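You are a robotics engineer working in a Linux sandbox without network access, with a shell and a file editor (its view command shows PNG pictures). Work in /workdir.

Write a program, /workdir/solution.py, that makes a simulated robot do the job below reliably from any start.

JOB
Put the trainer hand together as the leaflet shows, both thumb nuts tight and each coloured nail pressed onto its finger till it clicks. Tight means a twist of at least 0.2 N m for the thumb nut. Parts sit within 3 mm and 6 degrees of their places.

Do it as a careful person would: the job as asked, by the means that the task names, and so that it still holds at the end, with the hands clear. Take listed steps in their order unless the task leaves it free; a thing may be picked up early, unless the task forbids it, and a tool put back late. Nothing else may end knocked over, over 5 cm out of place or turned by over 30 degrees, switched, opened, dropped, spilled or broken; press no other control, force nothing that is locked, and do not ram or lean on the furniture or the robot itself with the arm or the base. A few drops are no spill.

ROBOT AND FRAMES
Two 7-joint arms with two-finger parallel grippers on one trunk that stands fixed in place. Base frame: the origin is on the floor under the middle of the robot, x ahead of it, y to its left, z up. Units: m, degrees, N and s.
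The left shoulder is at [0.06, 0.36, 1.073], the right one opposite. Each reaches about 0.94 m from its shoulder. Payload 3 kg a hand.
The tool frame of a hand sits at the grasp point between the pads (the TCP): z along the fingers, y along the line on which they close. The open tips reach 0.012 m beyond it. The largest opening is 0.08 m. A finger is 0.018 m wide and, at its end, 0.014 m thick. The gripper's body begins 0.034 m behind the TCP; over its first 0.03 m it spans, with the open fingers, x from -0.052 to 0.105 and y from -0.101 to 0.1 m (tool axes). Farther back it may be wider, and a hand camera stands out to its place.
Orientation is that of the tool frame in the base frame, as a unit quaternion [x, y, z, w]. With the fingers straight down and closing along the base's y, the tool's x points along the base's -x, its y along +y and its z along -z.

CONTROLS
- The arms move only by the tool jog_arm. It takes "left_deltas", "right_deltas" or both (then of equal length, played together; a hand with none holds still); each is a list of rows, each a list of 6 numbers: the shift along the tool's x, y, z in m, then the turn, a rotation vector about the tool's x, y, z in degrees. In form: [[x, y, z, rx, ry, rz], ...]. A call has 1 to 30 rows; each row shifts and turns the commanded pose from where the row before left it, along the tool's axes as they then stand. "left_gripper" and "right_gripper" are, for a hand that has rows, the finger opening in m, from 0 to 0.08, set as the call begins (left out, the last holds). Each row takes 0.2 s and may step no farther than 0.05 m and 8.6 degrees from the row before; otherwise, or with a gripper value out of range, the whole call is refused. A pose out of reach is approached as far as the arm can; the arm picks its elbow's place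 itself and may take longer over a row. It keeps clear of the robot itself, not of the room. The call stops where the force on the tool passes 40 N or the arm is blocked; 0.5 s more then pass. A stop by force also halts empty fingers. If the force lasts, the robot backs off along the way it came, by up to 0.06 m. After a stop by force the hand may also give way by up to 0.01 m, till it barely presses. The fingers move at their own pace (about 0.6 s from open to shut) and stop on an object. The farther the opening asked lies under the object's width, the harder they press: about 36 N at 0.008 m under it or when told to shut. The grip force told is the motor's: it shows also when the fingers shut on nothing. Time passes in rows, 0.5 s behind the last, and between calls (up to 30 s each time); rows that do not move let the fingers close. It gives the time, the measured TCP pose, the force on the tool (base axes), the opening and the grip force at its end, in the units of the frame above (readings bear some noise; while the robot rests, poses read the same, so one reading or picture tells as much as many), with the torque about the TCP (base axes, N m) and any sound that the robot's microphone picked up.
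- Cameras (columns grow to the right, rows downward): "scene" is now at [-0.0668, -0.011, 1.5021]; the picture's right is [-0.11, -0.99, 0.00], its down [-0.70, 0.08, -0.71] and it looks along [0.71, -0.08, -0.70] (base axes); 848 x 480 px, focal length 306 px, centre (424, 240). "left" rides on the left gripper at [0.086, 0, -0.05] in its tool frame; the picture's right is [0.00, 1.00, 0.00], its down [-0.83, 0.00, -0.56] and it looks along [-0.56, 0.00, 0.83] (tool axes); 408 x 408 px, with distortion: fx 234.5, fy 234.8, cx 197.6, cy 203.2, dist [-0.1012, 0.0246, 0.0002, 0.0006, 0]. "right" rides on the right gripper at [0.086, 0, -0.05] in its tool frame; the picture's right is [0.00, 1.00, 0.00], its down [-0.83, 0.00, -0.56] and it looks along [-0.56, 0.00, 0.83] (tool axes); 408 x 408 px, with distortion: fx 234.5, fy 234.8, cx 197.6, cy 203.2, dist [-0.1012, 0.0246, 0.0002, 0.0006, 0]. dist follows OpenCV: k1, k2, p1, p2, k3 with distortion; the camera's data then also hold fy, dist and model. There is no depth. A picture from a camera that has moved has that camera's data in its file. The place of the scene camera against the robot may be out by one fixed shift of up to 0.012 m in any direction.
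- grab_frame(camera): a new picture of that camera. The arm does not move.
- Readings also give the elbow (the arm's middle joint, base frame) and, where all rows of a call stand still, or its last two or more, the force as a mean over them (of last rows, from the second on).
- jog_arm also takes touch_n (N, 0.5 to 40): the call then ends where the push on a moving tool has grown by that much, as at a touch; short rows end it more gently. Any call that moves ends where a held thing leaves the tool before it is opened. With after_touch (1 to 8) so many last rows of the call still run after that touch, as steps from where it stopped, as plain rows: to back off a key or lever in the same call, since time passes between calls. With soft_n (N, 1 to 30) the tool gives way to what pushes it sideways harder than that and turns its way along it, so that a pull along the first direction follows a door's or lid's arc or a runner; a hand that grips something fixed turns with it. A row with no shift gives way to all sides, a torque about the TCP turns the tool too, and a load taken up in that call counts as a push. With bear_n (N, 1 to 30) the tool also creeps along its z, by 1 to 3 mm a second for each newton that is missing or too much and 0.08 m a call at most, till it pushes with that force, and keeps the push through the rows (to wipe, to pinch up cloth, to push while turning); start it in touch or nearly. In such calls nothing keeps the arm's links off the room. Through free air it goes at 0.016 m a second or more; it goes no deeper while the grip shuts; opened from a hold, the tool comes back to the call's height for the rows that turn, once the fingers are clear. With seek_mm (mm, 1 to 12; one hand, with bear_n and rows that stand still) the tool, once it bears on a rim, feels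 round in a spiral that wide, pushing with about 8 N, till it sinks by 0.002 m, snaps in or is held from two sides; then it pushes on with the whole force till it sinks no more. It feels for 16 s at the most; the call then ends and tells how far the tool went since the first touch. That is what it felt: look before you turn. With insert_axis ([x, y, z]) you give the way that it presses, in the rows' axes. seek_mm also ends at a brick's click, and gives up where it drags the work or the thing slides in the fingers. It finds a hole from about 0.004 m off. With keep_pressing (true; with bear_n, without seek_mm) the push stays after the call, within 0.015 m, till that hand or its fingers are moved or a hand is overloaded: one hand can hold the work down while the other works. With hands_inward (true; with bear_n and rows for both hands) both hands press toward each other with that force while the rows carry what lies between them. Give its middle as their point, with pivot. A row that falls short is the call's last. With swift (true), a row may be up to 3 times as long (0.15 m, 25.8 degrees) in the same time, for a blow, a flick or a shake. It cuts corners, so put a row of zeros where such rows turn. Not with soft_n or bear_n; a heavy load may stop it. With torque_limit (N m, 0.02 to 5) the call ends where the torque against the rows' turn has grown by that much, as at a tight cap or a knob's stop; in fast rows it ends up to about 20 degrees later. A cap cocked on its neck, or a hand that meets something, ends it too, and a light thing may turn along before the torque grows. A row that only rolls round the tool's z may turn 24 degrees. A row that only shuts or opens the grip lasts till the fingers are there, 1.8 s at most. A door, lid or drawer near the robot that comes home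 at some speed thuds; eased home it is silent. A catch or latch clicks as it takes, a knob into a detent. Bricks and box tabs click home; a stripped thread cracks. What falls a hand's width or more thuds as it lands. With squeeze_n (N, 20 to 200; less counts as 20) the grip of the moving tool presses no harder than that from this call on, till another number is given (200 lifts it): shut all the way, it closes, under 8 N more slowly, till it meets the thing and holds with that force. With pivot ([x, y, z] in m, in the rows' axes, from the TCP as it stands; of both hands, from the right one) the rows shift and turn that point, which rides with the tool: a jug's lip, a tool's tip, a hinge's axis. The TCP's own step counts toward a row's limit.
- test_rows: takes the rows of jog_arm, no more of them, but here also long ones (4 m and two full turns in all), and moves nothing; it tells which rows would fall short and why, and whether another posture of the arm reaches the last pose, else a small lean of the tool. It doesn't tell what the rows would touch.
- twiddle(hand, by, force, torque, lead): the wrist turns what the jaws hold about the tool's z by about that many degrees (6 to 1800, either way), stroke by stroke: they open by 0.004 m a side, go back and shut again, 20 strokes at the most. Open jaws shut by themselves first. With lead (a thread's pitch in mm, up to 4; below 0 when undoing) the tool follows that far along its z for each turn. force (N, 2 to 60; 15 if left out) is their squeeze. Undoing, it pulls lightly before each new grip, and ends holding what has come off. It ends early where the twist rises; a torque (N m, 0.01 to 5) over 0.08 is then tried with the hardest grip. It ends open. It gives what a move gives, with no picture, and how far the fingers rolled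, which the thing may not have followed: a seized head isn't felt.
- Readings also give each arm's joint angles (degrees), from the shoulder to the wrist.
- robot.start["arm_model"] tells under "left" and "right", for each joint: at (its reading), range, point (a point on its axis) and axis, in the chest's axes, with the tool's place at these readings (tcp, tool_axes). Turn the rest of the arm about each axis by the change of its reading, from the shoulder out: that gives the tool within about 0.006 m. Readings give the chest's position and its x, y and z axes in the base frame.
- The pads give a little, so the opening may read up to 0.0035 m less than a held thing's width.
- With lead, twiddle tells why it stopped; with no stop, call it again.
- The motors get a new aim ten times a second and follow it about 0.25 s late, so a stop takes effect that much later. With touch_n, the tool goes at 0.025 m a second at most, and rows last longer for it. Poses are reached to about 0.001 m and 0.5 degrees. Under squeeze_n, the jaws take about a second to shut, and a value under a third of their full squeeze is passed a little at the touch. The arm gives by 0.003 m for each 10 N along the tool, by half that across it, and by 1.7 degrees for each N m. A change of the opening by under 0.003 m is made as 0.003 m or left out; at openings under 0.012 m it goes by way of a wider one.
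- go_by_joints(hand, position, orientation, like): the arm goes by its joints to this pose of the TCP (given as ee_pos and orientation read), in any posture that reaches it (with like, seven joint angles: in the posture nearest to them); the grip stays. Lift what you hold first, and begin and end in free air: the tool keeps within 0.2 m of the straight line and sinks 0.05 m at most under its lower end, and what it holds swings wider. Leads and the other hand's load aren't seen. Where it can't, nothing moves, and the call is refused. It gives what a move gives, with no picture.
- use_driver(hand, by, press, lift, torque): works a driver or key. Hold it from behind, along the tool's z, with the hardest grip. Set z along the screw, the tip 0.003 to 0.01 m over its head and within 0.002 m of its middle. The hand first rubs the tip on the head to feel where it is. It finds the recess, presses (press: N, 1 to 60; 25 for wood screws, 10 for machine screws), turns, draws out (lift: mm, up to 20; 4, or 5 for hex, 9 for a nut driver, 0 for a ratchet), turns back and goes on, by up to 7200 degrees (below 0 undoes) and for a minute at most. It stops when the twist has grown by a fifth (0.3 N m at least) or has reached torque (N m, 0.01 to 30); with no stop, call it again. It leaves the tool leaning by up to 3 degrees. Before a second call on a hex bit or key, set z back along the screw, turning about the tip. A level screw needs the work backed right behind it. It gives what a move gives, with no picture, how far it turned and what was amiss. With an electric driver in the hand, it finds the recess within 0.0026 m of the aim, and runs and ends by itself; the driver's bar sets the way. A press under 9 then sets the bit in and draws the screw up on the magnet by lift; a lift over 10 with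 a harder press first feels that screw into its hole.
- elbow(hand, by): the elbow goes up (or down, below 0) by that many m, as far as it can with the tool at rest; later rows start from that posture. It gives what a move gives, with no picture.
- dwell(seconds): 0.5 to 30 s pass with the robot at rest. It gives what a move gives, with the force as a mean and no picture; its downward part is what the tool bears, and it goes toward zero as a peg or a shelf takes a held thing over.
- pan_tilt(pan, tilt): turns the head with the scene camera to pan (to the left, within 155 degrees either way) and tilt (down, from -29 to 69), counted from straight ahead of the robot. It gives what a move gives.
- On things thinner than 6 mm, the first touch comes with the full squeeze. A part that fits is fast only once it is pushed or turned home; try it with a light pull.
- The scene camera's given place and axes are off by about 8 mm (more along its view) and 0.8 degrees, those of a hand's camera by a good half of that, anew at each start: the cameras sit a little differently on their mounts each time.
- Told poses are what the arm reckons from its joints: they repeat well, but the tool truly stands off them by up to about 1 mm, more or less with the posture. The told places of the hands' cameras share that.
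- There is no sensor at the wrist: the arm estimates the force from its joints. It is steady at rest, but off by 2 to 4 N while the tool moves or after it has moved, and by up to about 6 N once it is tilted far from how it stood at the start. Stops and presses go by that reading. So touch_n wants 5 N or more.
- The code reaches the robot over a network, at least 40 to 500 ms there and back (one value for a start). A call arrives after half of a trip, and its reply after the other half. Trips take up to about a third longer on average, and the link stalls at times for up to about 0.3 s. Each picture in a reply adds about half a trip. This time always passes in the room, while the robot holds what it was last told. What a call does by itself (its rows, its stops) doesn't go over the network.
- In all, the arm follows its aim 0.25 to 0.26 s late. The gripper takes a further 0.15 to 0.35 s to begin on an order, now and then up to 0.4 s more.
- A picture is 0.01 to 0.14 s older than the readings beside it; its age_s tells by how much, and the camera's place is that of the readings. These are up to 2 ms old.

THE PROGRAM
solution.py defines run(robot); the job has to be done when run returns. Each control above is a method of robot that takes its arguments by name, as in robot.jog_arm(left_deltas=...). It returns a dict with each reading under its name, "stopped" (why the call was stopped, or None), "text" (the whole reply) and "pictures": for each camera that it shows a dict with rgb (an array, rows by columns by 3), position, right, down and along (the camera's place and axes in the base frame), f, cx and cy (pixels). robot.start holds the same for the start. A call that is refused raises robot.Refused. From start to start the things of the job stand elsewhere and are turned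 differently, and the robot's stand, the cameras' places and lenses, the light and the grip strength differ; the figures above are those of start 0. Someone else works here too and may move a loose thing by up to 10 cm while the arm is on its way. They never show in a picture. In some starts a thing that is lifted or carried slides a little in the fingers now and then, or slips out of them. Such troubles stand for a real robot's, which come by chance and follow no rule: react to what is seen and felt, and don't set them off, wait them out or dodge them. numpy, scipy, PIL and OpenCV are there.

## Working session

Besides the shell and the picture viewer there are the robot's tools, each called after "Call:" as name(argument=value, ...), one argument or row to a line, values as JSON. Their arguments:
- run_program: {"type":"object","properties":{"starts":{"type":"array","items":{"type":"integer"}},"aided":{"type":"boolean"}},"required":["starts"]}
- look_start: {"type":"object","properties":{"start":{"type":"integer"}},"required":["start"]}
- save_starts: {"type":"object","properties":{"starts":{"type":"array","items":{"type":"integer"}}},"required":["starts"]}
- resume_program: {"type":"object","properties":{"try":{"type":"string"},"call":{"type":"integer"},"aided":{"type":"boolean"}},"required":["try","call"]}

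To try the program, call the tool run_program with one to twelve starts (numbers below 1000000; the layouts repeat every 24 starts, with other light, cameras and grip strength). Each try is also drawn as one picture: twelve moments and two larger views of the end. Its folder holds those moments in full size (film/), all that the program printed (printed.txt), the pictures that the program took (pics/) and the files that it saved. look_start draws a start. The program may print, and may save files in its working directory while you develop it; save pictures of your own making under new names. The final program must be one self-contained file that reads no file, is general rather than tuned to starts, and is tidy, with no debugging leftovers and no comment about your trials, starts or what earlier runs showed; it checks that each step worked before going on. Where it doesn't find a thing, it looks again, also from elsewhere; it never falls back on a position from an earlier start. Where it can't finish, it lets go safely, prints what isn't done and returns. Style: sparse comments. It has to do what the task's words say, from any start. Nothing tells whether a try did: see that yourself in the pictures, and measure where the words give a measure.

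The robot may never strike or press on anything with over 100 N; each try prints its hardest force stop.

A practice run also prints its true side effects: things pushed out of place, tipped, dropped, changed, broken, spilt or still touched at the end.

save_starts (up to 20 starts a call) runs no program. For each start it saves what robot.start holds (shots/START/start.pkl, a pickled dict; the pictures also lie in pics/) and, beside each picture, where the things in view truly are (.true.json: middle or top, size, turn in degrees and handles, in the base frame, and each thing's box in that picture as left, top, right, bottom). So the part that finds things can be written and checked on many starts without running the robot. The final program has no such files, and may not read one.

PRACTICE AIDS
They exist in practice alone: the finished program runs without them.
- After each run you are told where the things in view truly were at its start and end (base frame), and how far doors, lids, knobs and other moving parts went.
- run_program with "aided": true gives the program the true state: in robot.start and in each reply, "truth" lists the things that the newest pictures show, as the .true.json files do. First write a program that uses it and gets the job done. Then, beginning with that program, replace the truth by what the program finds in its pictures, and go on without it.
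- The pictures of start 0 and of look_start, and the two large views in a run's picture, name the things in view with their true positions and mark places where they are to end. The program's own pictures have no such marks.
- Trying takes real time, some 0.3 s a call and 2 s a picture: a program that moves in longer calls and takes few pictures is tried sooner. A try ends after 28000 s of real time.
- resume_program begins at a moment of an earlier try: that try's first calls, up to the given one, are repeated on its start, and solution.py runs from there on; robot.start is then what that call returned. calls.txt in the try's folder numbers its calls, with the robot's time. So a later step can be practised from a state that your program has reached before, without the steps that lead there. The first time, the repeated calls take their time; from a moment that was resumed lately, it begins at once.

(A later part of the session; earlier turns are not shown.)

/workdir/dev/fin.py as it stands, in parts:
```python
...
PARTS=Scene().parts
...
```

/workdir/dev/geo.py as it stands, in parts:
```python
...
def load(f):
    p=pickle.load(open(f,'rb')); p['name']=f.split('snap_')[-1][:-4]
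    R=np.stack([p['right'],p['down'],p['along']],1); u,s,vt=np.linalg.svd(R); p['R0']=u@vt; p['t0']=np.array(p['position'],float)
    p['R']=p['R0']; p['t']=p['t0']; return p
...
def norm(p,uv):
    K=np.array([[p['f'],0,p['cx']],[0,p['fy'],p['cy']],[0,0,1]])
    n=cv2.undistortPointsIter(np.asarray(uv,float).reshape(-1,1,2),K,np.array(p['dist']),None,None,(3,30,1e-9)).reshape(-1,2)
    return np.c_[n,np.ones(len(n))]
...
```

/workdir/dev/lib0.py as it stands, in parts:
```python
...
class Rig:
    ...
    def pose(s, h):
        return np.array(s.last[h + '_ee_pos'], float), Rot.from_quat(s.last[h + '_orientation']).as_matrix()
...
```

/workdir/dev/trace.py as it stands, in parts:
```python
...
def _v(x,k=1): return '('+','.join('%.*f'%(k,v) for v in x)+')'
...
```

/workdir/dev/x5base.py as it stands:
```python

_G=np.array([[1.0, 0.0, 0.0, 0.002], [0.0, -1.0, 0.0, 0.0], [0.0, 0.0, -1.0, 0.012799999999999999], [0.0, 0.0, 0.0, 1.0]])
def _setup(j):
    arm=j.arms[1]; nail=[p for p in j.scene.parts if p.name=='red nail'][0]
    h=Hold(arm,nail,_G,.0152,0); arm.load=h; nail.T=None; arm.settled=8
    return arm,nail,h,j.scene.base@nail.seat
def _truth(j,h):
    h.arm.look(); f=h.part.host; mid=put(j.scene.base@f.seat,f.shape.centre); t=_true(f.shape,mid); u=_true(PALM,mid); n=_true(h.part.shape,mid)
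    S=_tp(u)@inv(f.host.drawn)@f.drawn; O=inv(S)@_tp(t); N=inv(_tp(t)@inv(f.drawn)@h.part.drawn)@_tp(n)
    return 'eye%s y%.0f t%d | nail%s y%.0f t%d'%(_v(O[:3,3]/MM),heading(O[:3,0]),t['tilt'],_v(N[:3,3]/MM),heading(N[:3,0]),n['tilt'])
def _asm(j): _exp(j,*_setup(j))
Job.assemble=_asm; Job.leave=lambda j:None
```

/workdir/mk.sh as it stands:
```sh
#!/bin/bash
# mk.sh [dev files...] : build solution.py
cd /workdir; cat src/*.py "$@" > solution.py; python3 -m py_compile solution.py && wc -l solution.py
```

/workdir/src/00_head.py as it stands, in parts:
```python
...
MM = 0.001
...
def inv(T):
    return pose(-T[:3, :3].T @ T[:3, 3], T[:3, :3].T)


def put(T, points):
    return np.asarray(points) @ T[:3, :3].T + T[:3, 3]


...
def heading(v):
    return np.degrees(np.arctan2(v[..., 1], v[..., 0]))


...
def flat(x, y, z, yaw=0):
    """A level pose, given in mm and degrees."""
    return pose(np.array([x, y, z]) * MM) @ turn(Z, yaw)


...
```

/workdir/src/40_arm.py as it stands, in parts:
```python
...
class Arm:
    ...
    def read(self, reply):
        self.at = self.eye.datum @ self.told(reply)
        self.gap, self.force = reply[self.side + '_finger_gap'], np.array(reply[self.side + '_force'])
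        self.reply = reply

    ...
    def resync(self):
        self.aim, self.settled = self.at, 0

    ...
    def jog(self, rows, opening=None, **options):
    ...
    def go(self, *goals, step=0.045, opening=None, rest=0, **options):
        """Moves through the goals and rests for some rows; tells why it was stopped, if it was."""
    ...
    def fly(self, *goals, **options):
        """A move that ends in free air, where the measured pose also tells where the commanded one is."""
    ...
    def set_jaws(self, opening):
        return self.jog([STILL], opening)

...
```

Call:
resume_program(
  try="026_start67",
  call=881,
  aided=true,
)

```text
start 67: the program ran to its end; ended at 1904 s after 165 calls; force stops 0; side effects: hand nail1 is still touched; picture: runs/035_start67/film.png
truly, at the start (base frame, m): trainer hand base middle [0.778, -0.013, 0.777], turned 6.0 degrees; hand cushion middle [0.83, 0.168, 0.76], turned -90.0 degrees; trainer palm middle [0.828, 0.257, 0.766], turned -90.0 degrees; trainer hand back middle [0.828, 0.358, 0.76], turned -90.0 degrees; wrist cuff middle [0.619, 0.17, 0.75], turned -94.0 degrees; trainer thumb middle [0.805, -0.344, 0.762], turned -87.0 degrees; trainer medium finger middle [0.797, -0.195, 0.763], turned -87.0 degrees; trainer long finger middle [0.626, -0.396, 0.747], turned -1.0 degrees; trainer medium finger middle [0.837, -0.402, 0.761], turned 97.0 degrees; trainer short finger middle [0.848, -0.25, 0.759], turned -58.0 degrees; thumb nut middle [0.687, 0.42, 0.747], turned 122.0 degrees; thumb nut middle [0.729, 0.164, 0.755], turned 75.0 degrees; purple trainer nail middle [0.694, -0.301, 0.763], turned -87.0 degrees; red trainer nail middle [0.7, -0.401, 0.763], turned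 -87.0 degrees; teal trainer nail middle [0.688, -0.201, 0.763], turned -87.0 degrees; yellow trainer nail middle [0.691, -0.251, 0.763], turned -87.0 degrees
truly, at the end (base frame, m): trainer hand base middle [0.718, -0.032, 0.777], turned 6.0 degrees; hand cushion middle [0.724, 0.019, 0.759], turned 6.0 degrees; trainer palm middle [0.72, 0.018, 0.775], turned 6.0 degrees; trainer hand back middle [0.72, 0.018, 0.791], turned 6.0 degrees; wrist cuff middle [0.721, 0.056, 0.791], turned 6.0 degrees; trainer thumb middle [0.656, -0.018, 0.781], turned -52.0 degrees; trainer medium finger middle [0.749, -0.065, 0.781], turned 14.0 degrees; trainer long finger middle [0.719, -0.075, 0.781], turned 0.0 degrees; trainer medium finger middle [0.688, -0.069, 0.781], turned -15.0 degrees; trainer short finger middle [0.776, -0.052, 0.781], turned 28.0 degrees; thumb nut middle [0.721, 0.057, 0.808], turned 92.0 degrees; thumb nut middle [0.727, 0.001, 0.803], turned 42.0 degrees; purple trainer nail middle [0.633, -0.036, 0.788], turned -52.0 degrees; red trainer nail middle [0.679, -0.104, 0.788], turned -15.0 degrees; teal trainer nail middle [0.718, -0.118, 0.788], turned -1.0 degrees; yellow trainer nail middle [0.691, -0.251, 0.763], turned -87.0 degrees
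1.2,-0.5) y1 t0 | (1.1,-1.1,5.6) y-2 t1
(0.9,0.8,2.7)(-0,1,3) (-0.6,-0.5,-0.5) y0 t0 | (0.9,0.4,4.6) y-1 t1
(1.1,0.5,2.3)(-0,0,4) (-0.6,-0.5,-0.5) y0 t0 | (1.1,-0.5,5.6) y-1 t1
(0.7,0.7,2.2)(1,-1,7) (-0.6,-0.5,-0.5) y0 t0 | (1.1,-0.5,5.6) y-1 t1
(0.5,0.8,2.4)(2,-2,5) (-0.6,-0.5,-0.5) y0 t0 | (1.1,-0.5,5.6) y-1 t1
(0.7,0.7,2.5)(-1,1,4) (-0.6,-0.5,-0.5) y0 t0 | (2.1,-0.3,4.6) y-1 t1
(0.9,0.9,2.2)(0,-1,6) (-0.6,-0.5,-0.5) y0 t0 | (0.9,0.4,4.6) y-1 t1
(1.1,0.7,2.3)(-1,-1,8) (-0.6,-0.5,-0.5) y0 t0 | (0.9,0.4,4.6) y-1 t1
(0.7,0.9,2.1)(2,-2,8) (-0.6,-0.5,-0.5) y0 t0 | (1.1,-0.5,4.6) y-1 t1
(0.7,0.7,2.3)(1,-2,6) (-0.6,-0.5,-0.5) y0 t0 | (1.1,-0.5,3.6) y-1 t1
(0.5,0.7,2.3)(2,1,6) (-0.6,-0.5,-0.5) y0 t0 | (2.1,-0.3,3.6) y-1 t1
(0.8,0.7,2.4)(2,-2,9) (-0.6,-0.5,-0.5) y0 t0 | (0.9,0.4,3.6) y-1 t1
(0.5,1.2,2.4)(2,-1,9) (-0.6,-0.5,-0.5) y0 t0 | (1.1,-0.5,3.6) y-1 t1
(0.9,0.9,2.1)(-1,1,9) (-0.6,-0.5,-0.5) y0 t0 | (0.9,0.4,2.6) y-1 t1
(0.6,0.8,2.2)(2,0,10) (-0.6,-0.5,-0.5) y0 t0 | (0.9,0.4,3.6) y-1 t1
(0.7,0.7,2.4)(-0,-0,8) (-0.6,-0.5,-0.5) y0 t0 | (1.1,-0.5,2.6) y-1 t1
(0.5,0.8,2.3)(2,-0,9) (-0.6,-0.5,-0.5) y0 t0 | (0.9,0.4,2.6) y-1 t1
(0.5,1.0,2.2)(2,-0,11) (-0.5,-1.2,-0.5) y1 t0 | (0.9,-0.1,2.6) y-2 t1
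(0.5,1.1,2.1)(3,1,11) (-0.5,-1.2,-0.5) y1 t0 | (0.9,-0.1,2.6) y-2 t1
(0.5,1.1,2.2)(0,-0,9) (-0.6,-0.5,-0.5) y0 t0 | (1.9,0.7,1.6) y-1 t1
(0.6,0.8,2.0)(1,-1,9) (-0.6,-0.5,-0.5) y0 t0 | (1.1,-0.5,1.6) y-1 t1
(0.9,0.9,2.1)(1,-1,8) (-0.6,-0.5,-0.5) y0 t0 | (0.9,0.4,1.6) y-1 t0
(0.4,0.9,2.1)(2,-1,10) (-0.6,-0.5,-0.5) y0 t0 | (0.9,0.4,0.6) y-1 t0
(0.7,1.0,1.2)(2,-1,11) (-0.6,-0.5,-0.5) y0 t0 | (0.9,0.4,0.6) y0 t0
(0.6,0.9,1.2)(2,-1,9) (-0.6,-0.5,-0.5) y0 t0 | (0.9,0.4,0.6) y0 t0
(0.7,1.2,1.2)(2,-1,10) (-0.5,-1.2,-0.5) y1 t0 | (0.9,-0.2,0.6) y-1 t0
(0.6,0.9,1.2)(2,-1,9) (-0.5,-1.2,-0.5) y1 t0 | (1.1,-1.2,0.6) y-1 t0
(0.6,0.9,1.2)(2,-1,9) (-0.6,-0.5,-0.5) y0 t0 | (1.1,-0.6,0.6) y0 t0
(0.6,1.0,1.1)(3,-3,12) (-0.6,-0.5,-0.5) y0 t0 | (1.1,-0.6,0.6) y0 t0
(0.7,1.1,1.1)(2,-1,9) (-0.6,-0.5,-0.5) y0 t0 | (1.1,-0.6,0.6) y0 t0
(0.6,1.1,1.1)(3,-2,9) (-0.6,-0.5,-0.5) y0 t0 | (1.1,-0.6,0.6) y0 t0
(0.6,0.9,1.1)(2,-1,10) (-0.3,-1.5,-0.5) y0 t0 | (0.9,0.4,0.6) y0 t0
(0.9,1.2,1.3)(3,-2,10) (-0.6,-0.5,-0.5) y0 t0 | (0.9,0.4,0.6) y0 t0
(0.9,1.2,1.3)(3,-2,11) (-0.6,-0.5,-0.5) y0 t0 | (0.9,0.4,0.6) y0 t0
(0.8,1.3,1.3)(3,-2,11) (-0.6,-0.5,-0.5) y0 t0 | (0.9,0.4,0.6) y0 t0
(0.8,1.3,1.3)(2,-1,9) (-0.6,-0.5,-0.5) y0 t0 | (0.9,0.4,0.6) y0 t0
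Not done: red nail, yellow nail
sim 1904 s, cpu 1 s, calls 162
```

```bash
cd /workdir && python3 - <<'EOF'
import pickle,numpy as np
rec=pickle.load(open('/workdir/runs/035_start67/rec.pkl','rb'))['rec']
J=[(k,r) for n,k,r in rec if n=='jog_arm']
cum=np.zeros(3)
for i,(k,r) in enumerate(J):
    cum+=np.sum(k['right_deltas'],0)[:3]
    if i<13 or i%15 in(0,1,2) or r.get('heard') or r['stopped']: print(i,len(k['right_deltas']),(cum*1000).round(2),r['right_ee_pos'],r['right_force'],r['right_finger_gap'],r.get('heard'),r['stopped'])
EOF
```

```text
0 4 [0.06 0.08 1.54] [0.6789, -0.1009, 0.8044] [-2.3, -2.8, 2.6] 0.0149 None None
1 3 [1.46 0.58 1.54] [0.679, -0.1021, 0.8042] [-1.1, -1.6, 1.4] 0.0149 None None
2 8 [1.46 0.58 6.74] [0.6791, -0.1019, 0.8002] [-2.5, -0.5, 3.0] 0.0149 None None
3 6 [1.46 0.58 0.54] [0.6788, -0.1028, 0.8052] [-0.5, -0.1, -0.3] 0.0149 None None
4 3 [1.46 0.08 1.54] [0.6788, -0.1029, 0.8039] [-0.2, -2.2, 0.7] 0.0149 None None
5 8 [1.46 0.08 6.74] [0.6794, -0.1027, 0.8] [-0.1, -2.6, 3.5] 0.0149 None None
6 6 [1.46 0.08 0.54] [0.6791, -0.1027, 0.8045] [-2.3, -2.0, 0.8] 0.0149 None None
7 3 [1.46 0.08 1.54] [0.6793, -0.1026, 0.8033] [-0.6, -2.3, 2.1] 0.0149 None None
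8 8 [1.46 0.08 6.74] [0.6798, -0.1024, 0.8001] [-1.1, -2.0, 3.2] 0.0149 None None
9 6 [1.46 0.08 0.54] [0.6788, -0.1025, 0.8038] [0.9, -2.8, 2.7] 0.0149 None None
10 3 [1.46 0.08 1.54] [0.6788, -0.1025, 0.8038] [0.9, -2.8, 2.6] 0.0149 None None
11 8 [1.46 0.08 6.74] [0.6793, -0.1022, 0.8002] [0.2, -1.8, 5.1] 0.0149 None None
12 6 [1.46 0.08 0.54] [0.6794, -0.1021, 0.8038] [-1.5, -1.1, -0.2] 0.0149 None None
15 6 [1.46 0.08 0.54] [0.679, -0.1024, 0.8036] [-0.9, -2.3, 1.9] 0.0149 None None
16 3 [1.46 0.08 1.54] [0.679, -0.1022, 0.8028] [-0.4, -1.9, 0.2] 0.0149 None None
17 8 [1.46 0.08 6.74] [0.6797, -0.1023, 0.8004] [0.8, -2.2, 3.5] 0.0149 None None
30 6 [1.46 0.08 0.54] [0.6792, -0.1026, 0.8026] [0.0, -2.6, -0.7] 0.0149 None None
31 3 [1.46 0.08 1.54] [0.6792, -0.1026, 0.8026] [0.0, -2.6, -0.6] 0.0149 None None
32 8 [1.46 0.08 6.74] [0.6798, -0.1023, 0.7999] [-0.8, -2.5, 5.6] 0.0149 None None
45 6 [1.46 0.08 0.54] [0.6788, -0.1029, 0.802] [-1.3, -1.4, -0.6] 0.0149 None None
46 3 [1.46 0.08 1.54] [0.6788, -0.1029, 0.8009] [0.9, -1.7, 0.1] 0.0149 None None
47 8 [1.46 0.08 6.74] [0.6796, -0.1022, 0.8001] [-1.4, -2.7, 9.5] 0.0149 None None
60 6 [1.46 0.08 0.54] [0.6787, -0.102, 0.8006] [0.0, 0.2, 0.8] 0.0149 None None
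61 3 [1.46 0.08 1.54] [0.6788, -0.102, 0.8006] [0.1, 0.3, 0.6] 0.0149 None None
62 8 [1.46 0.08 6.74] [0.6798, -0.1019, 0.8] [-0.6, -1.3, 9.4] 0.0149 None None
75 6 [1.46 0.08 0.54] [0.6787, -0.1024, 0.8004] [1.2, 1.1, 0.5] 0.0149 None None
76 3 [1.46 0.08 1.54] [0.6789, -0.1023, 0.8003] [1.3, 1.1, 2.2] 0.0149 None None
77 8 [1.46 0.08 6.74] [0.6798, -0.1023, 0.7998] [-0.3, 0.1, 10.7] 0.0149 None None
81 6 [1.46 0.08 0.54] [0.6796, -0.1022, 0.7991] [-0.6, -1.4, -0.1] 0.0149 snap None
90 6 [1.46 0.08 0.54] [0.6795, -0.1023, 0.7991] [-0.2, -2.2, -1.3] 0.0149 None None
91 3 [1.46 0.08 1.54] [0.6797, -0.1022, 0.7991] [0.1, -2.1, 0.9] 0.0149 None None
92 8 [1.46 0.08 6.74] [0.6799, -0.1021, 0.7989] [-1.4, -3.6, 10.0] 0.0149 None None
105 6 [1.46 0.08 0.54] [0.6793, -0.1022, 0.799] [0.9, -1.4, 3.4] 0.0149 None None
106 3 [1.46 0.08 1.54] [0.6794, -0.1021, 0.799] [-0.1, -1.7, 5.0] 0.0149 None None
107 8 [1.46 0.08 6.74] [0.6799, -0.1021, 0.7988] [-1.6, -3.5, 14.5] 0.0149 None None
120 6 [1.46 0.08 0.54] [0.6799, -0.1024, 0.7992] [1.9, -1.5, 4.9] 0.0149 None None
```

```bash
cd /workdir
cat > dev/x5.py <<'EOF'
def _exp(j,arm,nail,h,S):
    at=lambda x,y,z,yaw=0: S@flat(0,0,0,yaw)@flat(x,y,z)@h.G
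    now=lambda: put(inv(S),(arm.at@inv(h.G))[:3,3])/MM
    arm.go(at(0,0,6.5),rest=3); print(_truth(j,h))
    short=lambda: _truth(j,h).replace('eye','').replace('nail','')
    for x,y,z in ((1.6,-.5,5),(1.6,0,4.5),(1.6,.3,4.5),(2.2,0,4.5),(1,0,5.5),(1.6,-.8,4.5),(1.6,0,6.5),(2.8,0,4.5),(1.6,0,5)):
        arm.fly(at(x,y,8)); arm.fly(at(x,y,z),step=.002); print('at',_v(now()),short())
        arm.load=None; arm.set_jaws(.019); print('  open',arm.reply.get('heard'),short())
        arm.go(at(x,y,2.3),rest=2); arm.set_jaws(0); print('  shut',_v(now()),short())
EOF
./mk.sh dev/trace.py dev/_state.py dev/x5base.py dev/x5.py
```

```text
2160 solution.py
```

Call:
resume_program(
  try="026_start67",
  call=881,
  aided=true,
)

```text
start 67: the program ran to its end; ended at 1737 s after 77 calls; force stops 0; side effects: hand nail1 is still touched; picture: runs/036_start67/film.png
truly, at the start (base frame, m): trainer hand base middle [0.778, -0.013, 0.777], turned 6.0 degrees; hand cushion middle [0.83, 0.168, 0.76], turned -90.0 degrees; trainer palm middle [0.828, 0.257, 0.766], turned -90.0 degrees; trainer hand back middle [0.828, 0.358, 0.76], turned -90.0 degrees; wrist cuff middle [0.619, 0.17, 0.75], turned -94.0 degrees; trainer thumb middle [0.805, -0.344, 0.762], turned -87.0 degrees; trainer medium finger middle [0.797, -0.195, 0.763], turned -87.0 degrees; trainer long finger middle [0.626, -0.396, 0.747], turned -1.0 degrees; trainer medium finger middle [0.837, -0.402, 0.761], turned 97.0 degrees; trainer short finger middle [0.848, -0.25, 0.759], turned -58.0 degrees; thumb nut middle [0.687, 0.42, 0.747], turned 122.0 degrees; thumb nut middle [0.729, 0.164, 0.755], turned 75.0 degrees; purple trainer nail middle [0.694, -0.301, 0.763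], turned -87.0 degrees; red trainer nail middle [0.7, -0.401, 0.763], turned -87.0 degrees; teal trainer nail middle [0.688, -0.201, 0.763], turned -87.0 degrees; yellow trainer nail middle [0.691, -0.251, 0.763], turned -87.0 degrees
truly, at the end (base frame, m): trainer hand base middle [0.718, -0.032, 0.777], turned 6.0 degrees; hand cushion middle [0.724, 0.019, 0.759], turned 6.0 degrees; trainer palm middle [0.72, 0.018, 0.775], turned 6.0 degrees; trainer hand back middle [0.72, 0.018, 0.791], turned 6.0 degrees; wrist cuff middle [0.721, 0.056, 0.791], turned 6.0 degrees; trainer thumb middle [0.656, -0.018, 0.781], turned -52.0 degrees; trainer medium finger middle [0.749, -0.065, 0.781], turned 14.0 degrees; trainer long finger middle [0.719, -0.075, 0.781], turned 0.0 degrees; trainer medium finger middle [0.688, -0.07, 0.781], turned -14.0 degrees; trainer short finger middle [0.776, -0.052, 0.781], turned 28.0 degrees; thumb nut middle [0.721, 0.057, 0.808], turned 92.0 degrees; thumb nut middle [0.727, 0.001, 0.803], turned 42.0 degrees; purple trainer nail middle [0.633, -0.036, 0.788], turned -52.0 degrees; red trainer nail middle [0.678, -0.105, 0.789], turned -12.0 degrees; teal trainer nail middle [0.718, -0.118, 0.788], turned -1.0 degrees; yellow trainer nail middle [0.691, -0.251, 0.763], turned -87.0 degrees
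eye(0.7,-0.6,-0.5) y-1 t0 | nail(-1.3,1.4,5.6) y0 t1
at (1.6,-0.1,5.1) (0.7,-0.6,-0.5) y-1 t0 | (-0.1,0.7,4.6) y0 t1
  open None (0.7,-0.6,-0.5) y-1 t0 | (0.9,0.9,1.6) y1 t0
  shut (1.6,-0.3,2.2) (0.7,-0.6,-0.5) y-1 t0 | (0.9,0.9,1.6) y1 t0
at (1.5,0.2,3.7) (0.4,-0.2,-0.5) y0 t0 | (1.1,-0.6,3.6) y0 t0
  open None (0.4,-0.2,-0.5) y0 t0 | (0.9,0.4,1.6) y0 t0
  shut (1.6,0.5,2.2) (0.4,-0.2,-0.5) y0 t0 | (0.9,0.4,1.6) y0 t0
at (1.5,0.7,4.6) (0.4,-0.2,-0.5) y0 t0 | (0.9,0.4,4.6) y0 t0
  open None (0.4,-0.2,-0.5) y0 t0 | (0.9,0.4,1.6) y0 t0
  shut (1.5,0.7,2.6) (0.4,-0.2,-0.5) y0 t0 | (0.9,0.4,1.6) y0 t0
at (2.7,0.1,4.7) (0.4,-0.2,-0.5) y0 t0 | (2.1,-0.3,4.6) y0 t0
  open None (0.4,-0.2,-0.5) y0 t0 | (0.2,-0.5,1.6) y-4 t0
  shut (2.3,-0.1,2.7) (-0.6,-0.5,-0.5) y0 t0 | (1.2,-0.4,2.6) y-3 t0
at (0.8,0.6,5.7) (-0.6,-0.5,-0.5) y0 t0 | (-0.1,0.4,5.6) y-3 t0
  open None (-0.5,-1.2,-0.5) y1 t0 | (0.9,0.1,1.6) y-4 t0
  shut (1.0,0.6,1.9) (-0.6,-0.5,-0.5) y0 t0 | (0.9,0.4,1.6) y0 t0
at (1.5,-0.4,4.7) (-0.6,-0.5,-0.5) y0 t0 | (1.1,-0.6,4.6) y0 t0
  open None (-0.6,-0.5,-0.5) y0 t0 | (1.1,-0.4,1.6) y-2 t0
  shut (1.7,-0.6,2.5) (-0.3,-0.8,-0.5) y-1 t0 | (0.9,0.8,1.6) y2 t0
at (1.3,0.1,6.7) (-0.3,-0.8,-0.5) y-1 t0 | (0.6,1.8,6.6) y2 t0
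  open None (-0.5,0.1,-0.5) y-1 t0 | (1.2,-0.4,1.6) y5 t0
  shut (1.4,0.2,2.2) (-0.5,-1.2,-0.5) y1 t0 | (0.9,-0.3,2.6) y1 t1
at (2.5,0.6,4.2) (0.4,-0.9,-0.5) y1 t0 | (0.9,-0.3,3.6) y1 t1
  open None (0.4,-0.9,-0.5) y1 t0 | (0.9,-0.3,1.6) y1 t0
  shut (2.3,0.3,2.3) (0.4,-0.9,-0.5) y1 t0 | (0.9,-0.3,1.6) y1 t0
at (1.6,0.0,4.6) (0.4,-0.9,-0.5) y1 t0 | (-0.1,-0.6,4.6) y1 t0
  open None (0.4,-0.9,-0.5) y1 t0 | (0.9,-0.4,1.6) y2 t0
  shut (1.5,0.1,3.0) (0.4,-0.9,-0.5) y1 t0 | (1.1,-1.4,1.6) y2 t0
Not done: red nail, yellow nail
sim 1736 s, cpu 0 s, calls 74
```

```bash
cd /workdir
cat > /tmp/a.py <<'EOF'
exec(open('/workdir/dev/fin.py').read().split("if __name__")[0])
import re
rows=[]
for d in sorted(glob.glob('/workdir/runs/026_start*')):
    D=pickle.load(open(d+'/rec.pkl','rb')); B=D['states'][-1][3]['base']; p=None; seen=set()
    for l in open(d+'/trace.txt'):
        m=re.search(r'mount (\w+ nail)',l)
        if m: p=[q for q in PARTS if q.name==m[1]][0]; R=(B@p.drawn)[:3,:3]; fe=he=ne=mv=None
        if p is None: continue
        e=re.search(r'err\((\S+?)\)',l); e=R.T@np.array(eval(e[1])) if e else None
        if 'inspect '+p.host.name in l: fe=e
        if 'look_in_hand' in l: he=e; mv=eval(re.search(r'moved\((\S+?)\)',l)[1])
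        if ' pick ' in l and '!!' not in l: side=l.split()[5]
        if 'press_on' in l and p.name not in seen and fe is not None and he is not None:
            seen.add(p.name); rows.append(np.r_[fe,he,mv]); print(d[-2:],p.name[:2],side,_v(fe),_v(he),_v(mv),end=' | ' if len(rows)%2 else '\n')
rows=np.array(rows); print(); print(rows.mean(0).round(2),rows.std(0).round(2)); print(np.corrcoef(rows.T).round(1))
EOF
python3 /tmp/a.py; sed -n '/^class Fit/,$p' src/20_vision.py
```

```text
48 pu r (0.4,-1.5,-0.8) (-1.0,-0.6,0.2) (-0.1,0.2,0.0) | 48 te r (-0.3,-0.4,-0.2) (0.0,0.0,-0.5) (0.0,0.0,0.0)
48 re r (-0.1,-0.6,-0.4) (0.1,-0.4,-0.4) (0.0,0.0,0.0) | 48 ye r (-0.1,0.6,0.2) (0.4,0.1,-0.1) (-0.5,-0.1,0.4)
51 pu r (1.0,-1.3,-0.6) (-1.2,-0.6,1.4) (0.0,0.0,0.0) | 51 bl r (-0.3,-0.7,0.0) (-0.2,-0.5,-0.2) (0.0,0.0,0.0)
51 te r (-0.4,-0.6,0.6) (2.7,0.0,-0.6) (0.0,0.0,0.0) | 51 re r (-0.2,-0.5,-0.7) (1.3,-0.6,0.6) (0.0,0.0,0.0)
51 ye r (-0.4,-0.6,-0.9) (0.2,-0.6,-0.3) (0.2,-0.3,-0.3) | 53 pu r (0.3,0.3,-1.4) (-0.2,1.1,-0.5) (0.3,0.4,-0.6)
53 te r (0.9,-0.1,-1.4) (1.0,0.1,-0.7) (0.1,0.5,-0.4) | 53 re r (0.8,-0.6,-1.1) (-0.4,-0.0,-1.7) (-0.4,0.5,0.2)
53 ye r (-0.0,-0.8,-0.8) (0.5,-0.0,-0.1) (0.1,0.3,-0.3) | 55 pu r (1.2,-0.5,-0.9) (-0.2,0.1,0.3) (-0.1,0.4,-0.4)
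55 bl r (-0.4,-0.5,-0.5) (-0.6,-0.3,-1.1) (-0.2,-0.1,0.1) | 55 te r (0.5,-0.7,0.3) (1.6,-1.0,0.2) (-0.1,-0.4,-0.2)
55 re r (0.6,-0.5,-0.8) (-1.2,-0.6,-1.3) (-0.2,-0.3,-0.0) | 55 ye l (-0.6,-0.5,-0.1) (0.5,0.1,0.4) (0.5,0.0,-0.6)
56 pu r (-0.2,-0.4,-1.2) (0.6,-0.0,0.2) (-0.4,0.1,0.3) | 56 bl r (-0.2,0.1,-0.3) (0.3,-0.1,0.2) (0.0,0.0,0.0)
56 te r (-0.5,0.1,-0.7) (0.7,0.7,1.2) (0.0,0.2,-0.1) | 56 re r (-0.3,-0.3,-0.4) (-0.1,-0.4,0.8) (-0.0,0.3,-0.1)
56 ye r (-0.7,0.6,-0.4) (-0.5,0.1,-0.3) (-0.2,0.3,0.1) | 60 pu r (-0.1,-0.6,-1.3) (0.1,-0.9,0.7) (0.0,0.0,0.0)
60 bl r (-0.1,0.7,-0.9) (-0.3,-0.8,0.4) (-0.2,-0.1,0.1) | 60 te r (-0.3,0.1,-0.8) (-0.5,-0.2,0.0) (0.3,0.0,-0.3)
60 re r (-0.8,-0.2,-1.2) (-0.1,-0.0,0.5) (-0.0,-0.1,-0.4) | 60 ye r (-0.1,0.9,0.3) (0.6,-0.6,0.3) (0.0,-0.2,-0.1)
62 pu l (0.4,0.4,-0.6) (0.8,0.4,0.6) (0.3,-0.2,-0.4) | 62 te r (-0.5,-0.2,-0.7) (0.1,-0.2,0.0) (0.4,-0.1,-0.5)
62 re r (0.4,-0.6,-0.7) (-0.4,0.2,0.0) (0.4,0.1,-0.5) | 62 ye r (0.2,0.8,0.0) (0.2,0.1,-0.5) (0.5,-0.1,-0.5)
65 pu r (0.6,0.2,-0.4) (-1.0,0.5,-1.7) (0.1,0.1,-0.8) | 65 te r (-0.1,-0.9,1.1) (0.8,-0.0,-0.2) (-0.3,-0.0,0.6)
65 re r (1.8,-0.6,-0.6) (0.6,-0.1,0.2) (-0.3,0.1,0.2) | 65 ye r (-0.7,-0.5,2.2) (0.2,0.3,-0.2) (-0.2,0.2,0.5)
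67 pu r (-0.3,-0.1,-0.3) (0.2,-0.1,-0.2) (-0.7,-0.3,0.6) | 67 te r (-0.0,0.7,-0.4) (0.5,0.3,0.3) (-0.2,-0.1,0.2)
67 re r (-0.4,0.7,0.0) (0.3,0.1,0.8) (-0.1,-0.3,-0.1) | 67 ye r (0.2,0.9,0.0) (0.9,0.4,0.2) (0.2,-0.3,-0.4)
71 pu r (0.5,-0.2,0.0) (-0.8,0.0,0.0) (0.0,0.0,0.0) | 71 te r (0.5,-0.5,0.3) (-0.8,0.3,0.6) (0.1,0.0,0.3)
71 re l (1.0,0.1,-0.4) (-0.1,-0.7,-0.4) (0.0,0.0,0.0) | 71 ye r (0.8,-0.7,-0.1) (-0.1,-0.2,0.8) (0.5,-0.0,0.8)

[ 0.09 -0.2  -0.39  0.13 -0.1  -0.   -0.    0.02 -0.06] [0.57 0.58 0.66 0.75 0.41 0.66 0.26 0.21 0.34]
[[ 1.  -0.2 -0.2 -0.2 -0.  -0.1  0.   0.2 -0. ]
 [-0.2  1.   0.   0.1  0.4 -0.   0.1 -0.2 -0.2]
 [-0.2  0.   1.   0.2  0.1  0.  -0.1 -0.3  0.4]
 [-0.2  0.1  0.2  1.   0.1  0.1 -0.  -0.1  0. ]
 [-0.   0.4  0.1  0.1  1.  -0.1  0.2  0.3 -0.2]
 [-0.1 -0.   0.   0.1 -0.1  1.   0.2 -0.2  0.1]
 [ 0.   0.1 -0.1 -0.   0.2  0.2  1.   0.  -0.6]
 [ 0.2 -0.2 -0.3 -0.1  0.3 -0.2  0.   1.  -0.1]
 [-0.  -0.2  0.4  0.  -0.2  0.1 -0.6 -0.1  1. ]]
class Fit:
    """The pose T of a rigid set of shapes, refined on the edges in some views.

    sigma ties it to the pose given, about the pivot. A held set is fitted in the tool frame; with mounts, the cameras are fitted too.
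    score is the share of the outline in sight that was found, count the number of its points, holes the rims found.
    """

    def __init__(self, members, T, views, sigma, reaches, others=(), pivot=None, held=False, mounts=False):
        self.shape, prior = members[0][0], T
        C = pose(self.shape.centre if pivot is None else pivot)
        eyes = list({id(v.eye): v.eye for v in views}.values()) if mounts else []
        slack = np.zeros((len(views), 6))
        loose = sigmas(0.35, 0.07) * (1 if len(views) > 1 and not held else 0.01)
        ties = 1 / np.concatenate([sigma] + [loose] * len(views) + [sigmas(7, 0.8)] * len(eyes)) ** 2

        def lens(k):
            eye = views[k].eye
            return inv(eye.on_tool @ eye.mount if held else views[k].camera @ exp(slack[k]))

        for reach in reaches:
            seen = []
            for k, view in enumerate(views):
                L = lens(k)
                around = [(s, (inv(view.camera) if held else L) @ P) for s, P in others]
                for i, (shape, offset) in enumerate(members):
                    rest = [(s, L @ T @ P) for j, (s, P) in enumerate(members) if j != i]
                    found = edges(view, shape, L @ T @ offset, reach, around + rest)
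                    if found:
                        found['points'] = put(offset, found['points'])
                        seen.append((k, found))
            for width in (1.2, 0.7, 0.5):
                state = np.concatenate([log(inv(prior @ C) @ T @ C), slack.ravel()] + [log(e.mount) for e in eyes])
                H, g = np.diag(ties), ties * state
                for k, found in seen:
                    r, by_pose, by_camera = misfit(views[k], lens(k) @ T, found)
                    by_pose[:, 3:] -= np.cross(C[:3, 3], by_pose[:, :3])
                    blocks = [0, 1 + k] + ([1 + len(views) + eyes.index(views[k].eye)] if mounts else [])
                    J = np.hstack([by_pose] + [by_camera] * (len(blocks) - 1) + [r[:, None]])
                    w = np.where(found['rim'], 1.2, 0.6) / (found['grain'] * (1 + (r / (width * found['span'])) ** 2)) ** 2
                    bleed = J.T @ (w * ~found['rim'])
                    N = J.T @ (J * w[:, None]) - np.outer(bleed, bleed) / (w @ ~found['rim'] + 1 / 0.3 ** 2)
                    index = (6 * np.array(blocks)[:, None] + np.arange(6)).ravel()
                    H[np.ix_(index, index)] += N[:-1, :-1]
                    g[index] += N[:-1, -1]
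                d = -np.linalg.solve(H, g).reshape(-1, 6)
                T = T @ C @ exp(d[0]) @ inv(C)
                slack += d[1:1 + len(views)]
                for eye, change in zip(eyes, d[1 + len(views):]):
                    eye.mount = eye.mount @ exp(change)
        self.T, self.count = T, sum(found['count'] for _, found in seen)
        close = [np.exp(-0.5 * (misfit(views[k], lens(k) @ T, found)[0] / found['grain']) ** 2) for k, found in seen]
        self.score = sum(c.sum() for c in close) / max(self.count, 30)
        self.holes = sum(c[found['rim']].sum() for c, (_, found) in zip(close, seen)) / 20 / len(views)
```

```bash
cd /workdir && cat > dev/x5.py <<'EOF'
def _exp(j,arm,nail,h,S):
    at=lambda x,y,z,yaw=0: S@flat(0,0,0,yaw)@flat(x,y,z)@h.G
    now=lambda: put(inv(S),(arm.at@inv(h.G))[:3,3])/MM
    yaw=lambda: '%.2f'%heading((inv(S)@arm.at@inv(h.G))[:3,0])
    short=lambda: _truth(j,h).replace('eye','').replace('nail','')
    arm.fly(at(0,0,15)); print(_v(now()),yaw())
    for k in range(4): arm.jog([[.00004,0,0,0,0,.04]]*30); print(' tiny',_v(now()),yaw(),end='')
    print(); arm.resync(); arm.fly(at(0,0,25)); arm.fly(at(0,0,15)); arm.fly(at(0,0,10))
    rng=np.random.default_rng(1)
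    for k in range(10):
        g=np.r_[rng.uniform(-3,3,2),7]; arm.fly(at(0,0,12)); T=at(*g); arm.fly(T); s=''
        for i in range(6):
            s+=_v(now()-g); arm.go(pose(T[:3,3]-arm.at[:3,3])@arm.aim)
        print(s)
    for x,y in ((2.9,-.4),(3.4,-.4),(3.9,-.4)):
        arm.fly(at(x,y,9)); T=at(x,y,5.5); arm.fly(T)
        for i in range(6):
            if np.linalg.norm((T-arm.at)[:2,3])>.0003: arm.go(pose(T[:3,3]-arm.at[:3,3])@arm.aim)
        print('at',_v(now()),short())
        arm.load=None; arm.set_jaws(.019); t=short(); print('  open',arm.reply.get('heard'),t)
        arm.go(at(x,y,2.3),rest=2); arm.set_jaws(0); print('  shut',_v(now()),short())
        if int(t.split('t')[-1])>5: break
    for x in (x-1,x-2,x-3):
        arm.go(at(x,y,2.3),rest=2); print('  slid',_v(now()),short()); arm.set_jaws(.019); print('  open',short()); arm.set_jaws(0)
EOF
./mk.sh dev/trace.py dev/_state.py dev/x5base.py dev/x5.py
```

```text
2175 solution.py
```

Call:
resume_program(
  try="026_start67",
  call=881,
  aided=true,
)

```text
start 67: the program ran to its end; ended at 1820 s after 142 calls; force stops 0; side effects: hand nail1 is still touched; picture: runs/037_start67/film.png
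truly, at the start (base frame, m): trainer hand base middle [0.778, -0.013, 0.777], turned 6.0 degrees; hand cushion middle [0.83, 0.168, 0.76], turned -90.0 degrees; trainer palm middle [0.828, 0.257, 0.766], turned -90.0 degrees; trainer hand back middle [0.828, 0.358, 0.76], turned -90.0 degrees; wrist cuff middle [0.619, 0.17, 0.75], turned -94.0 degrees; trainer thumb middle [0.805, -0.344, 0.762], turned -87.0 degrees; trainer medium finger middle [0.797, -0.195, 0.763], turned -87.0 degrees; trainer long finger middle [0.626, -0.396, 0.747], turned -1.0 degrees; trainer medium finger middle [0.837, -0.402, 0.761], turned 97.0 degrees; trainer short finger middle [0.848, -0.25, 0.759], turned -58.0 degrees; thumb nut middle [0.687, 0.42, 0.747], turned 122.0 degrees; thumb nut middle [0.729, 0.164, 0.755], turned 75.0 degrees; purple trainer nail middle [0.694, -0.301, 0.763], turned -87.0 degrees; red trainer nail middle [0.7, -0.401, 0.763], turned -87.0 degrees; teal trainer nail middle [0.688, -0.201, 0.763], turned -87.0 degrees; yellow trainer nail middle [0.691, -0.251, 0.763], turned -87.0 degrees
truly, at the end (base frame, m): trainer hand base middle [0.718, -0.032, 0.777], turned 6.0 degrees; hand cushion middle [0.724, 0.019, 0.759], turned 6.0 degrees; trainer palm middle [0.72, 0.018, 0.775], turned 6.0 degrees; trainer hand back middle [0.72, 0.018, 0.791], turned 6.0 degrees; wrist cuff middle [0.721, 0.056, 0.791], turned 6.0 degrees; trainer thumb middle [0.656, -0.018, 0.781], turned -52.0 degrees; trainer medium finger middle [0.749, -0.065, 0.781], turned 14.0 degrees; trainer long finger middle [0.719, -0.075, 0.781], turned 0.0 degrees; trainer medium finger middle [0.688, -0.069, 0.781], turned -15.0 degrees; trainer short finger middle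 [0.776, -0.052, 0.781], turned 28.0 degrees; thumb nut middle [0.721, 0.057, 0.808], turned 92.0 degrees; thumb nut middle [0.727, 0.001, 0.803], turned 42.0 degrees; purple trainer nail middle [0.633, -0.036, 0.788], turned -52.0 degrees; red trainer nail middle [0.679, -0.104, 0.789], turned -13.0 degrees; teal trainer nail middle [0.718, -0.118, 0.788], turned -1.0 degrees; yellow trainer nail middle [0.691, -0.251, 0.763], turned -87.0 degrees
(-0.4,0.3,14.8) 0.02
 tiny (-0.3,0.4,14.8) -0.97 tiny (-0.4,0.6,14.8) -2.43 tiny (-0.2,0.5,14.7) -3.42 tiny (-0.3,0.6,14.6) -4.98
(-0.5,-0.0,0.4)(-0.3,0.1,0.4)(1.0,-0.8,-0.9)(-0.6,0.2,0.4)(-0.5,0.2,0.7)(1.0,-0.5,-0.3)
(-0.9,-0.3,0.5)(0.9,0.0,0.2)(-0.5,0.3,-0.8)(0.8,-0.3,0.5)(-0.4,0.2,-0.0)(0.1,-0.7,0.4)
(-0.2,0.0,0.6)(0.0,-0.2,-1.1)(0.1,-0.3,0.8)(-0.2,-0.2,-0.4)(-0.2,-0.1,-0.4)(0.6,1.2,0.8)
(0.1,-0.2,0.2)(-0.2,-0.5,-0.0)(-0.4,0.6,-0.2)(0.9,-0.2,-0.2)(-0.5,0.6,0.1)(0.0,-0.5,-0.2)
(-0.3,-0.2,0.3)(0.7,0.3,-0.8)(-0.6,0.1,0.2)(0.0,-1.0,0.1)(0.8,0.5,0.4)(-0.4,0.1,0.3)
(-0.2,-0.7,0.2)(-0.3,0.4,0.1)(0.8,0.6,-0.2)(0.1,-0.6,-0.0)(-0.3,0.4,-0.0)(0.2,-0.5,-0.1)
(-0.2,0.2,0.4)(0.5,0.5,-0.2)(-0.3,-0.6,-0.0)(-0.4,0.3,-0.4)(0.7,-0.3,-0.2)(-0.3,0.1,0.7)
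(-0.3,0.4,0.1)(0.1,-0.4,0.2)(-0.3,0.6,-0.7)(0.1,-0.4,0.4)(-0.1,-0.2,0.5)(-0.2,0.5,-0.7)
(-0.3,0.4,0.0)(-0.4,-0.5,0.2)(0.8,0.2,-0.2)(-0.5,-0.2,0.2)(0.6,0.2,0.1)(-0.6,-0.3,0.1)
(-0.4,-0.0,0.8)(-0.2,0.0,-0.6)(0.8,0.2,-0.4)(-0.2,0.0,0.7)(-0.3,0.1,-0.7)(-0.3,-0.6,0.3)
at (3.2,0.2,6.0) (0.7,-1.2,-0.5) y0 t0 | (1.9,0.6,5.6) y0 t1
  open None (0.7,-1.2,-0.5) y0 t0 | (1.1,-0.8,1.6) y2 t0
  shut (2.7,-0.4,2.1) (0.7,-1.2,-0.5) y0 t0 | (0.9,0.2,2.6) y2 t0
at (4.0,-0.3,5.5) (0.7,-1.2,-0.5) y0 t0 | (2.1,-0.5,5.6) y2 t0
  open None (0.7,-1.2,-0.5) y0 t0 | (0.9,0.1,1.6) y3 t0
  shut (3.9,-0.1,1.9) (0.7,-1.2,-0.5) y0 t0 | (0.9,0.1,1.6) y3 t0
at (4.0,-0.2,6.0) (0.7,-1.2,-0.5) y0 t0 | (0.9,0.1,5.6) y3 t0
  open None (0.7,-1.2,-0.5) y0 t0 | (0.9,0.1,1.6) y3 t0
  shut (3.9,-0.4,2.5) (0.7,-1.2,-0.5) y0 t0 | (0.9,0.1,1.6) y3 t0
  slid (2.7,-0.5,2.5) (-0.3,-1.5,-0.5) y0 t0 | (0.9,0.1,1.6) y3 t0
  open (-0.3,-1.5,-0.5) y0 t0 | (0.9,0.1,1.6) y3 t0
  slid (2.4,-0.6,2.6) (-0.3,-0.8,-0.5) y-1 t0 | (-0.1,0.4,1.6) y4 t0
  open (-0.3,-0.8,-0.5) y-1 t0 | (0.9,0.7,1.6) y3 t0
  slid (1.1,-0.1,2.3) (-0.6,-0.5,-0.5) y0 t0 | (-0.1,-0.1,1.6) y2 t0
  open (-0.6,-0.5,-0.5) y0 t0 | (0.9,0.2,1.6) y2 t0
Not done: red nail, yellow nail
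sim 1820 s, cpu 0 s, calls 139
```

```bash
cd /workdir
t(){ awk -v a=$2 -v b=$3 '$1>=a && $1<=b' runs/$1/trace.txt | sed -E 's/ +/ /g' | cut -c1-${4:-150}; }; echo 48; t 026_start48 148 188; echo 67; t 026_start67 268 288; t 026_start67 432 470 | grep -v '~'; echo 68; t 026_start68 118 138
```

```text
48
 153 320 inspect thumb True score0.79 n365 area1284 err(-0.4,-0.0,-0.1) yaw0.6 tilt 1/0 at(649,151,747) gap0.25
 153 320 pick thumb l G(32,0,14) lean1/0 open12 room2.2 c0.5
 155 325 grasp look score0.80 n190 corr(0.0,0.8,-0.0)
 158 330 grasp gap19.6 F(-1,-0,2)
 159 332 put_down thumb l G(32,0,14) lean1/0 open12 room2.2 c0.5
 164 356 put_down at(790,150,755)
 168 361 inspect thumb True score0.85 n367 area1282 err(0.2,1.2,-0.4) yaw0.4 tilt 1/0 at(790,150,755) gap0.30
 168 361 pick thumb l G(33,0,16) lean8/8 open12 room2.3 c1.3
 170 366 grasp look score0.73 n170 corr(0.1,0.2,-0.1)
 173 372 grasp gap19.6 F(-0,-0,1)
 174 374 place lift2.0 lean5 play6 c3.4
 177 378 look_in_hand score0.41/0.51/0.52 n80 moved(0.0,0.0,0.0)(0.0,0.0,0.0) err(-0.7,1.3,0.3) yaw-0.0 tilt 3/3
 179 382 ~ jog_arm {'touch_n': 7} row 5 (left hand): touch F (-0,0,0) z58.6 gap19.6 []
 180 383 thread False off(0.6,0.4,6.7) F(-0,0,-0) | hover base 0.73 n578 miss(-0.7,-1.0)
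 184 387 look_in_hand score0.48/0.52/0.56 n58 moved(0.0,0.0,0.0)(0.0,0.0,0.0) err(-0.5,3.4,0.8) yaw0.6 tilt 3/4
 186 391 ~ jog_arm {'touch_n': 7} row 5 (left hand): touch F (1,-0,2) z60.9 gap19.6 []
 187 392 thread False off(0.1,-0.0,7.9) F(-0,1,2) | hover base 0.75 n567 miss(-2.5,1.1)
67
 270 489 grasp gap16.8 F(-1,-1,-1)
 271 492 place lift2.0 lean12 play6 c4.3
 274 496 look_in_hand score0.56/0.63/0.65 n48 moved(-1.0,-0.0,3.6)(-0.0,3.8,-0.3) err(-1.1,1.0,1.0) yaw-0.6 tilt 1/4
 277 499 look_in_hand score0.57/0.59/0.59 n51 moved(-0.9,0.0,1.4)(-0.0,1.9,0.0) err(-1.2,1.9,1.2) yaw-0.0 tilt 1/7
 279 501 ~ jog_arm {'touch_n': 7} row 3 (right hand): touch F (-0,-1,-1) z62.6 gap16.8 []
 280 502 thread False off(-0.4,0.3,12.5) F(-1,0,-1) | hover base 0.67 n638 miss(1.6,-0.5)
 284 505 look_in_hand score0.59/0.63/0.65 n53 moved(-0.8,-0.0,0.3)(0.0,0.7,0.1) err(-1.3,2.3,1.0) yaw-0.0 tilt 2/10
 286 508 ~ jog_arm {'touch_n': 7} row 3 (right hand): touch F (-0,-0,1) z63.4 gap16.8 []
 287 508 thread False off(0.3,-0.2,13.8) F(0,0,-2) | hover base 0.64 n638 miss(1.3,-0.2)
 433 726 grasp look score0.79 n163 corr(-0.5,-0.1,-0.0)
 436 731 grasp gap15.8 F(-1,-2,2)
 437 732 place lift3.5 lean0 play6 c5.9
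 440 737 look_in_hand score0.67/0.68/0.67 n33 moved(-1.0,-0.3,5.3)(0.1,3.3,-0.0) err(0.1,-0.2,2.7) yaw0.5 tilt 5/8
 443 740 look_in_hand score0.65/0.65/0.65 n33 moved(-0.0,-0.1,0.8)(0.0,0.6,0.0) err(-0.6,0.0,2.2) yaw1.1 tilt 7/12
 445 742 thread False off(0.5,-0.7,1.7) F(0,-4,3) | hover base 0.56 n367 miss(-1.6,2.1)
 449 746 look_in_hand score0.66/0.65/0.66 n33 moved(0.0,-0.1,0.8)(0.0,0.8,0.0) err(-0.1,-0.3,2.1) yaw-0.0 tilt 7/11
 451 748 thread False off(0.7,-0.9,1.6) F(-0,-3,1) | hover base 0.54 n369 miss(-2.1,-0.7)
 455 752 look_in_hand score0.58/0.57/0.59 n33 moved(-0.0,0.1,0.9)(-0.0,0.8,-0.0) err(-0.3,-0.2,2.5) yaw0.0 tilt 7/11
 457 754 thread False off(0.2,0.0,1.6) F(1,-1,2) | hover base 0.57 n366 miss(-0.3,-0.6)
 461 758 look_in_hand score0.52/0.53/0.51 n33 moved(-0.1,-0.1,3.0)(0.0,2.4,0.0) err(-0.1,-0.4,3.8) yaw-0.0 tilt 6/11
 463 760 thread False off(0.3,0.5,1.5) F(1,-3,2) | hover base 0.59 n353 miss(-4.9,-0.5)
 467 764 look_in_hand score0.59/0.25/0.40 n54 moved(0.9,0.1,4.8)(-0.0,4.8,0.0) err(0.1,-2.2,0.9) yaw-0.1 tilt 3/3
 470 766 look_in_hand score0.61/0.61/0.61 n55 moved(0.1,0.1,0.0)(0.0,0.1,-0.1) err(-0.2,-1.9,1.6) yaw-0.1 tilt 8/8
68
 120 207 grasp gap19.8 F(-1,0,2)
 121 208 place lift2.0 lean12 play6 c4.4
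 124 214 look_in_hand score0.53/0.46/0.53 n52 moved(-1.1,0.1,3.2)(0.0,3.3,0.6) err(0.4,-1.0,0.2) yaw0.2 tilt 0/4
 127 216 look_in_hand score0.60/0.64/0.65 n55 moved(-1.3,-0.0,2.4)(0.0,2.9,-0.0) err(0.5,-1.6,0.9) yaw0.4 tilt 0/7
 129 219 ~ jog_arm {'touch_n': 7} row 4 (right hand): touch F (-0,1,4) z61.7 gap19.8 []
 130 219 thread False off(0.0,-0.4,12.6) F(-1,2,4) | hover base 0.78 n530 miss(1.4,-0.2)
 134 222 look_in_hand score0.63/0.65/0.65 n56 moved(-0.8,-0.0,1.5)(0.0,1.8,-0.0) err(1.2,-2.9,1.9) yaw0.3 tilt 1/10
 136 224 ~ jog_arm {'touch_n': 7} row 3 (right hand): touch F (-1,1,3) z62.9 gap19.8 []
 137 225 thread False off(0.4,-0.4,13.9) F(-1,0,2) | hover base 0.77 n540 miss(2.3,-1.3)
```

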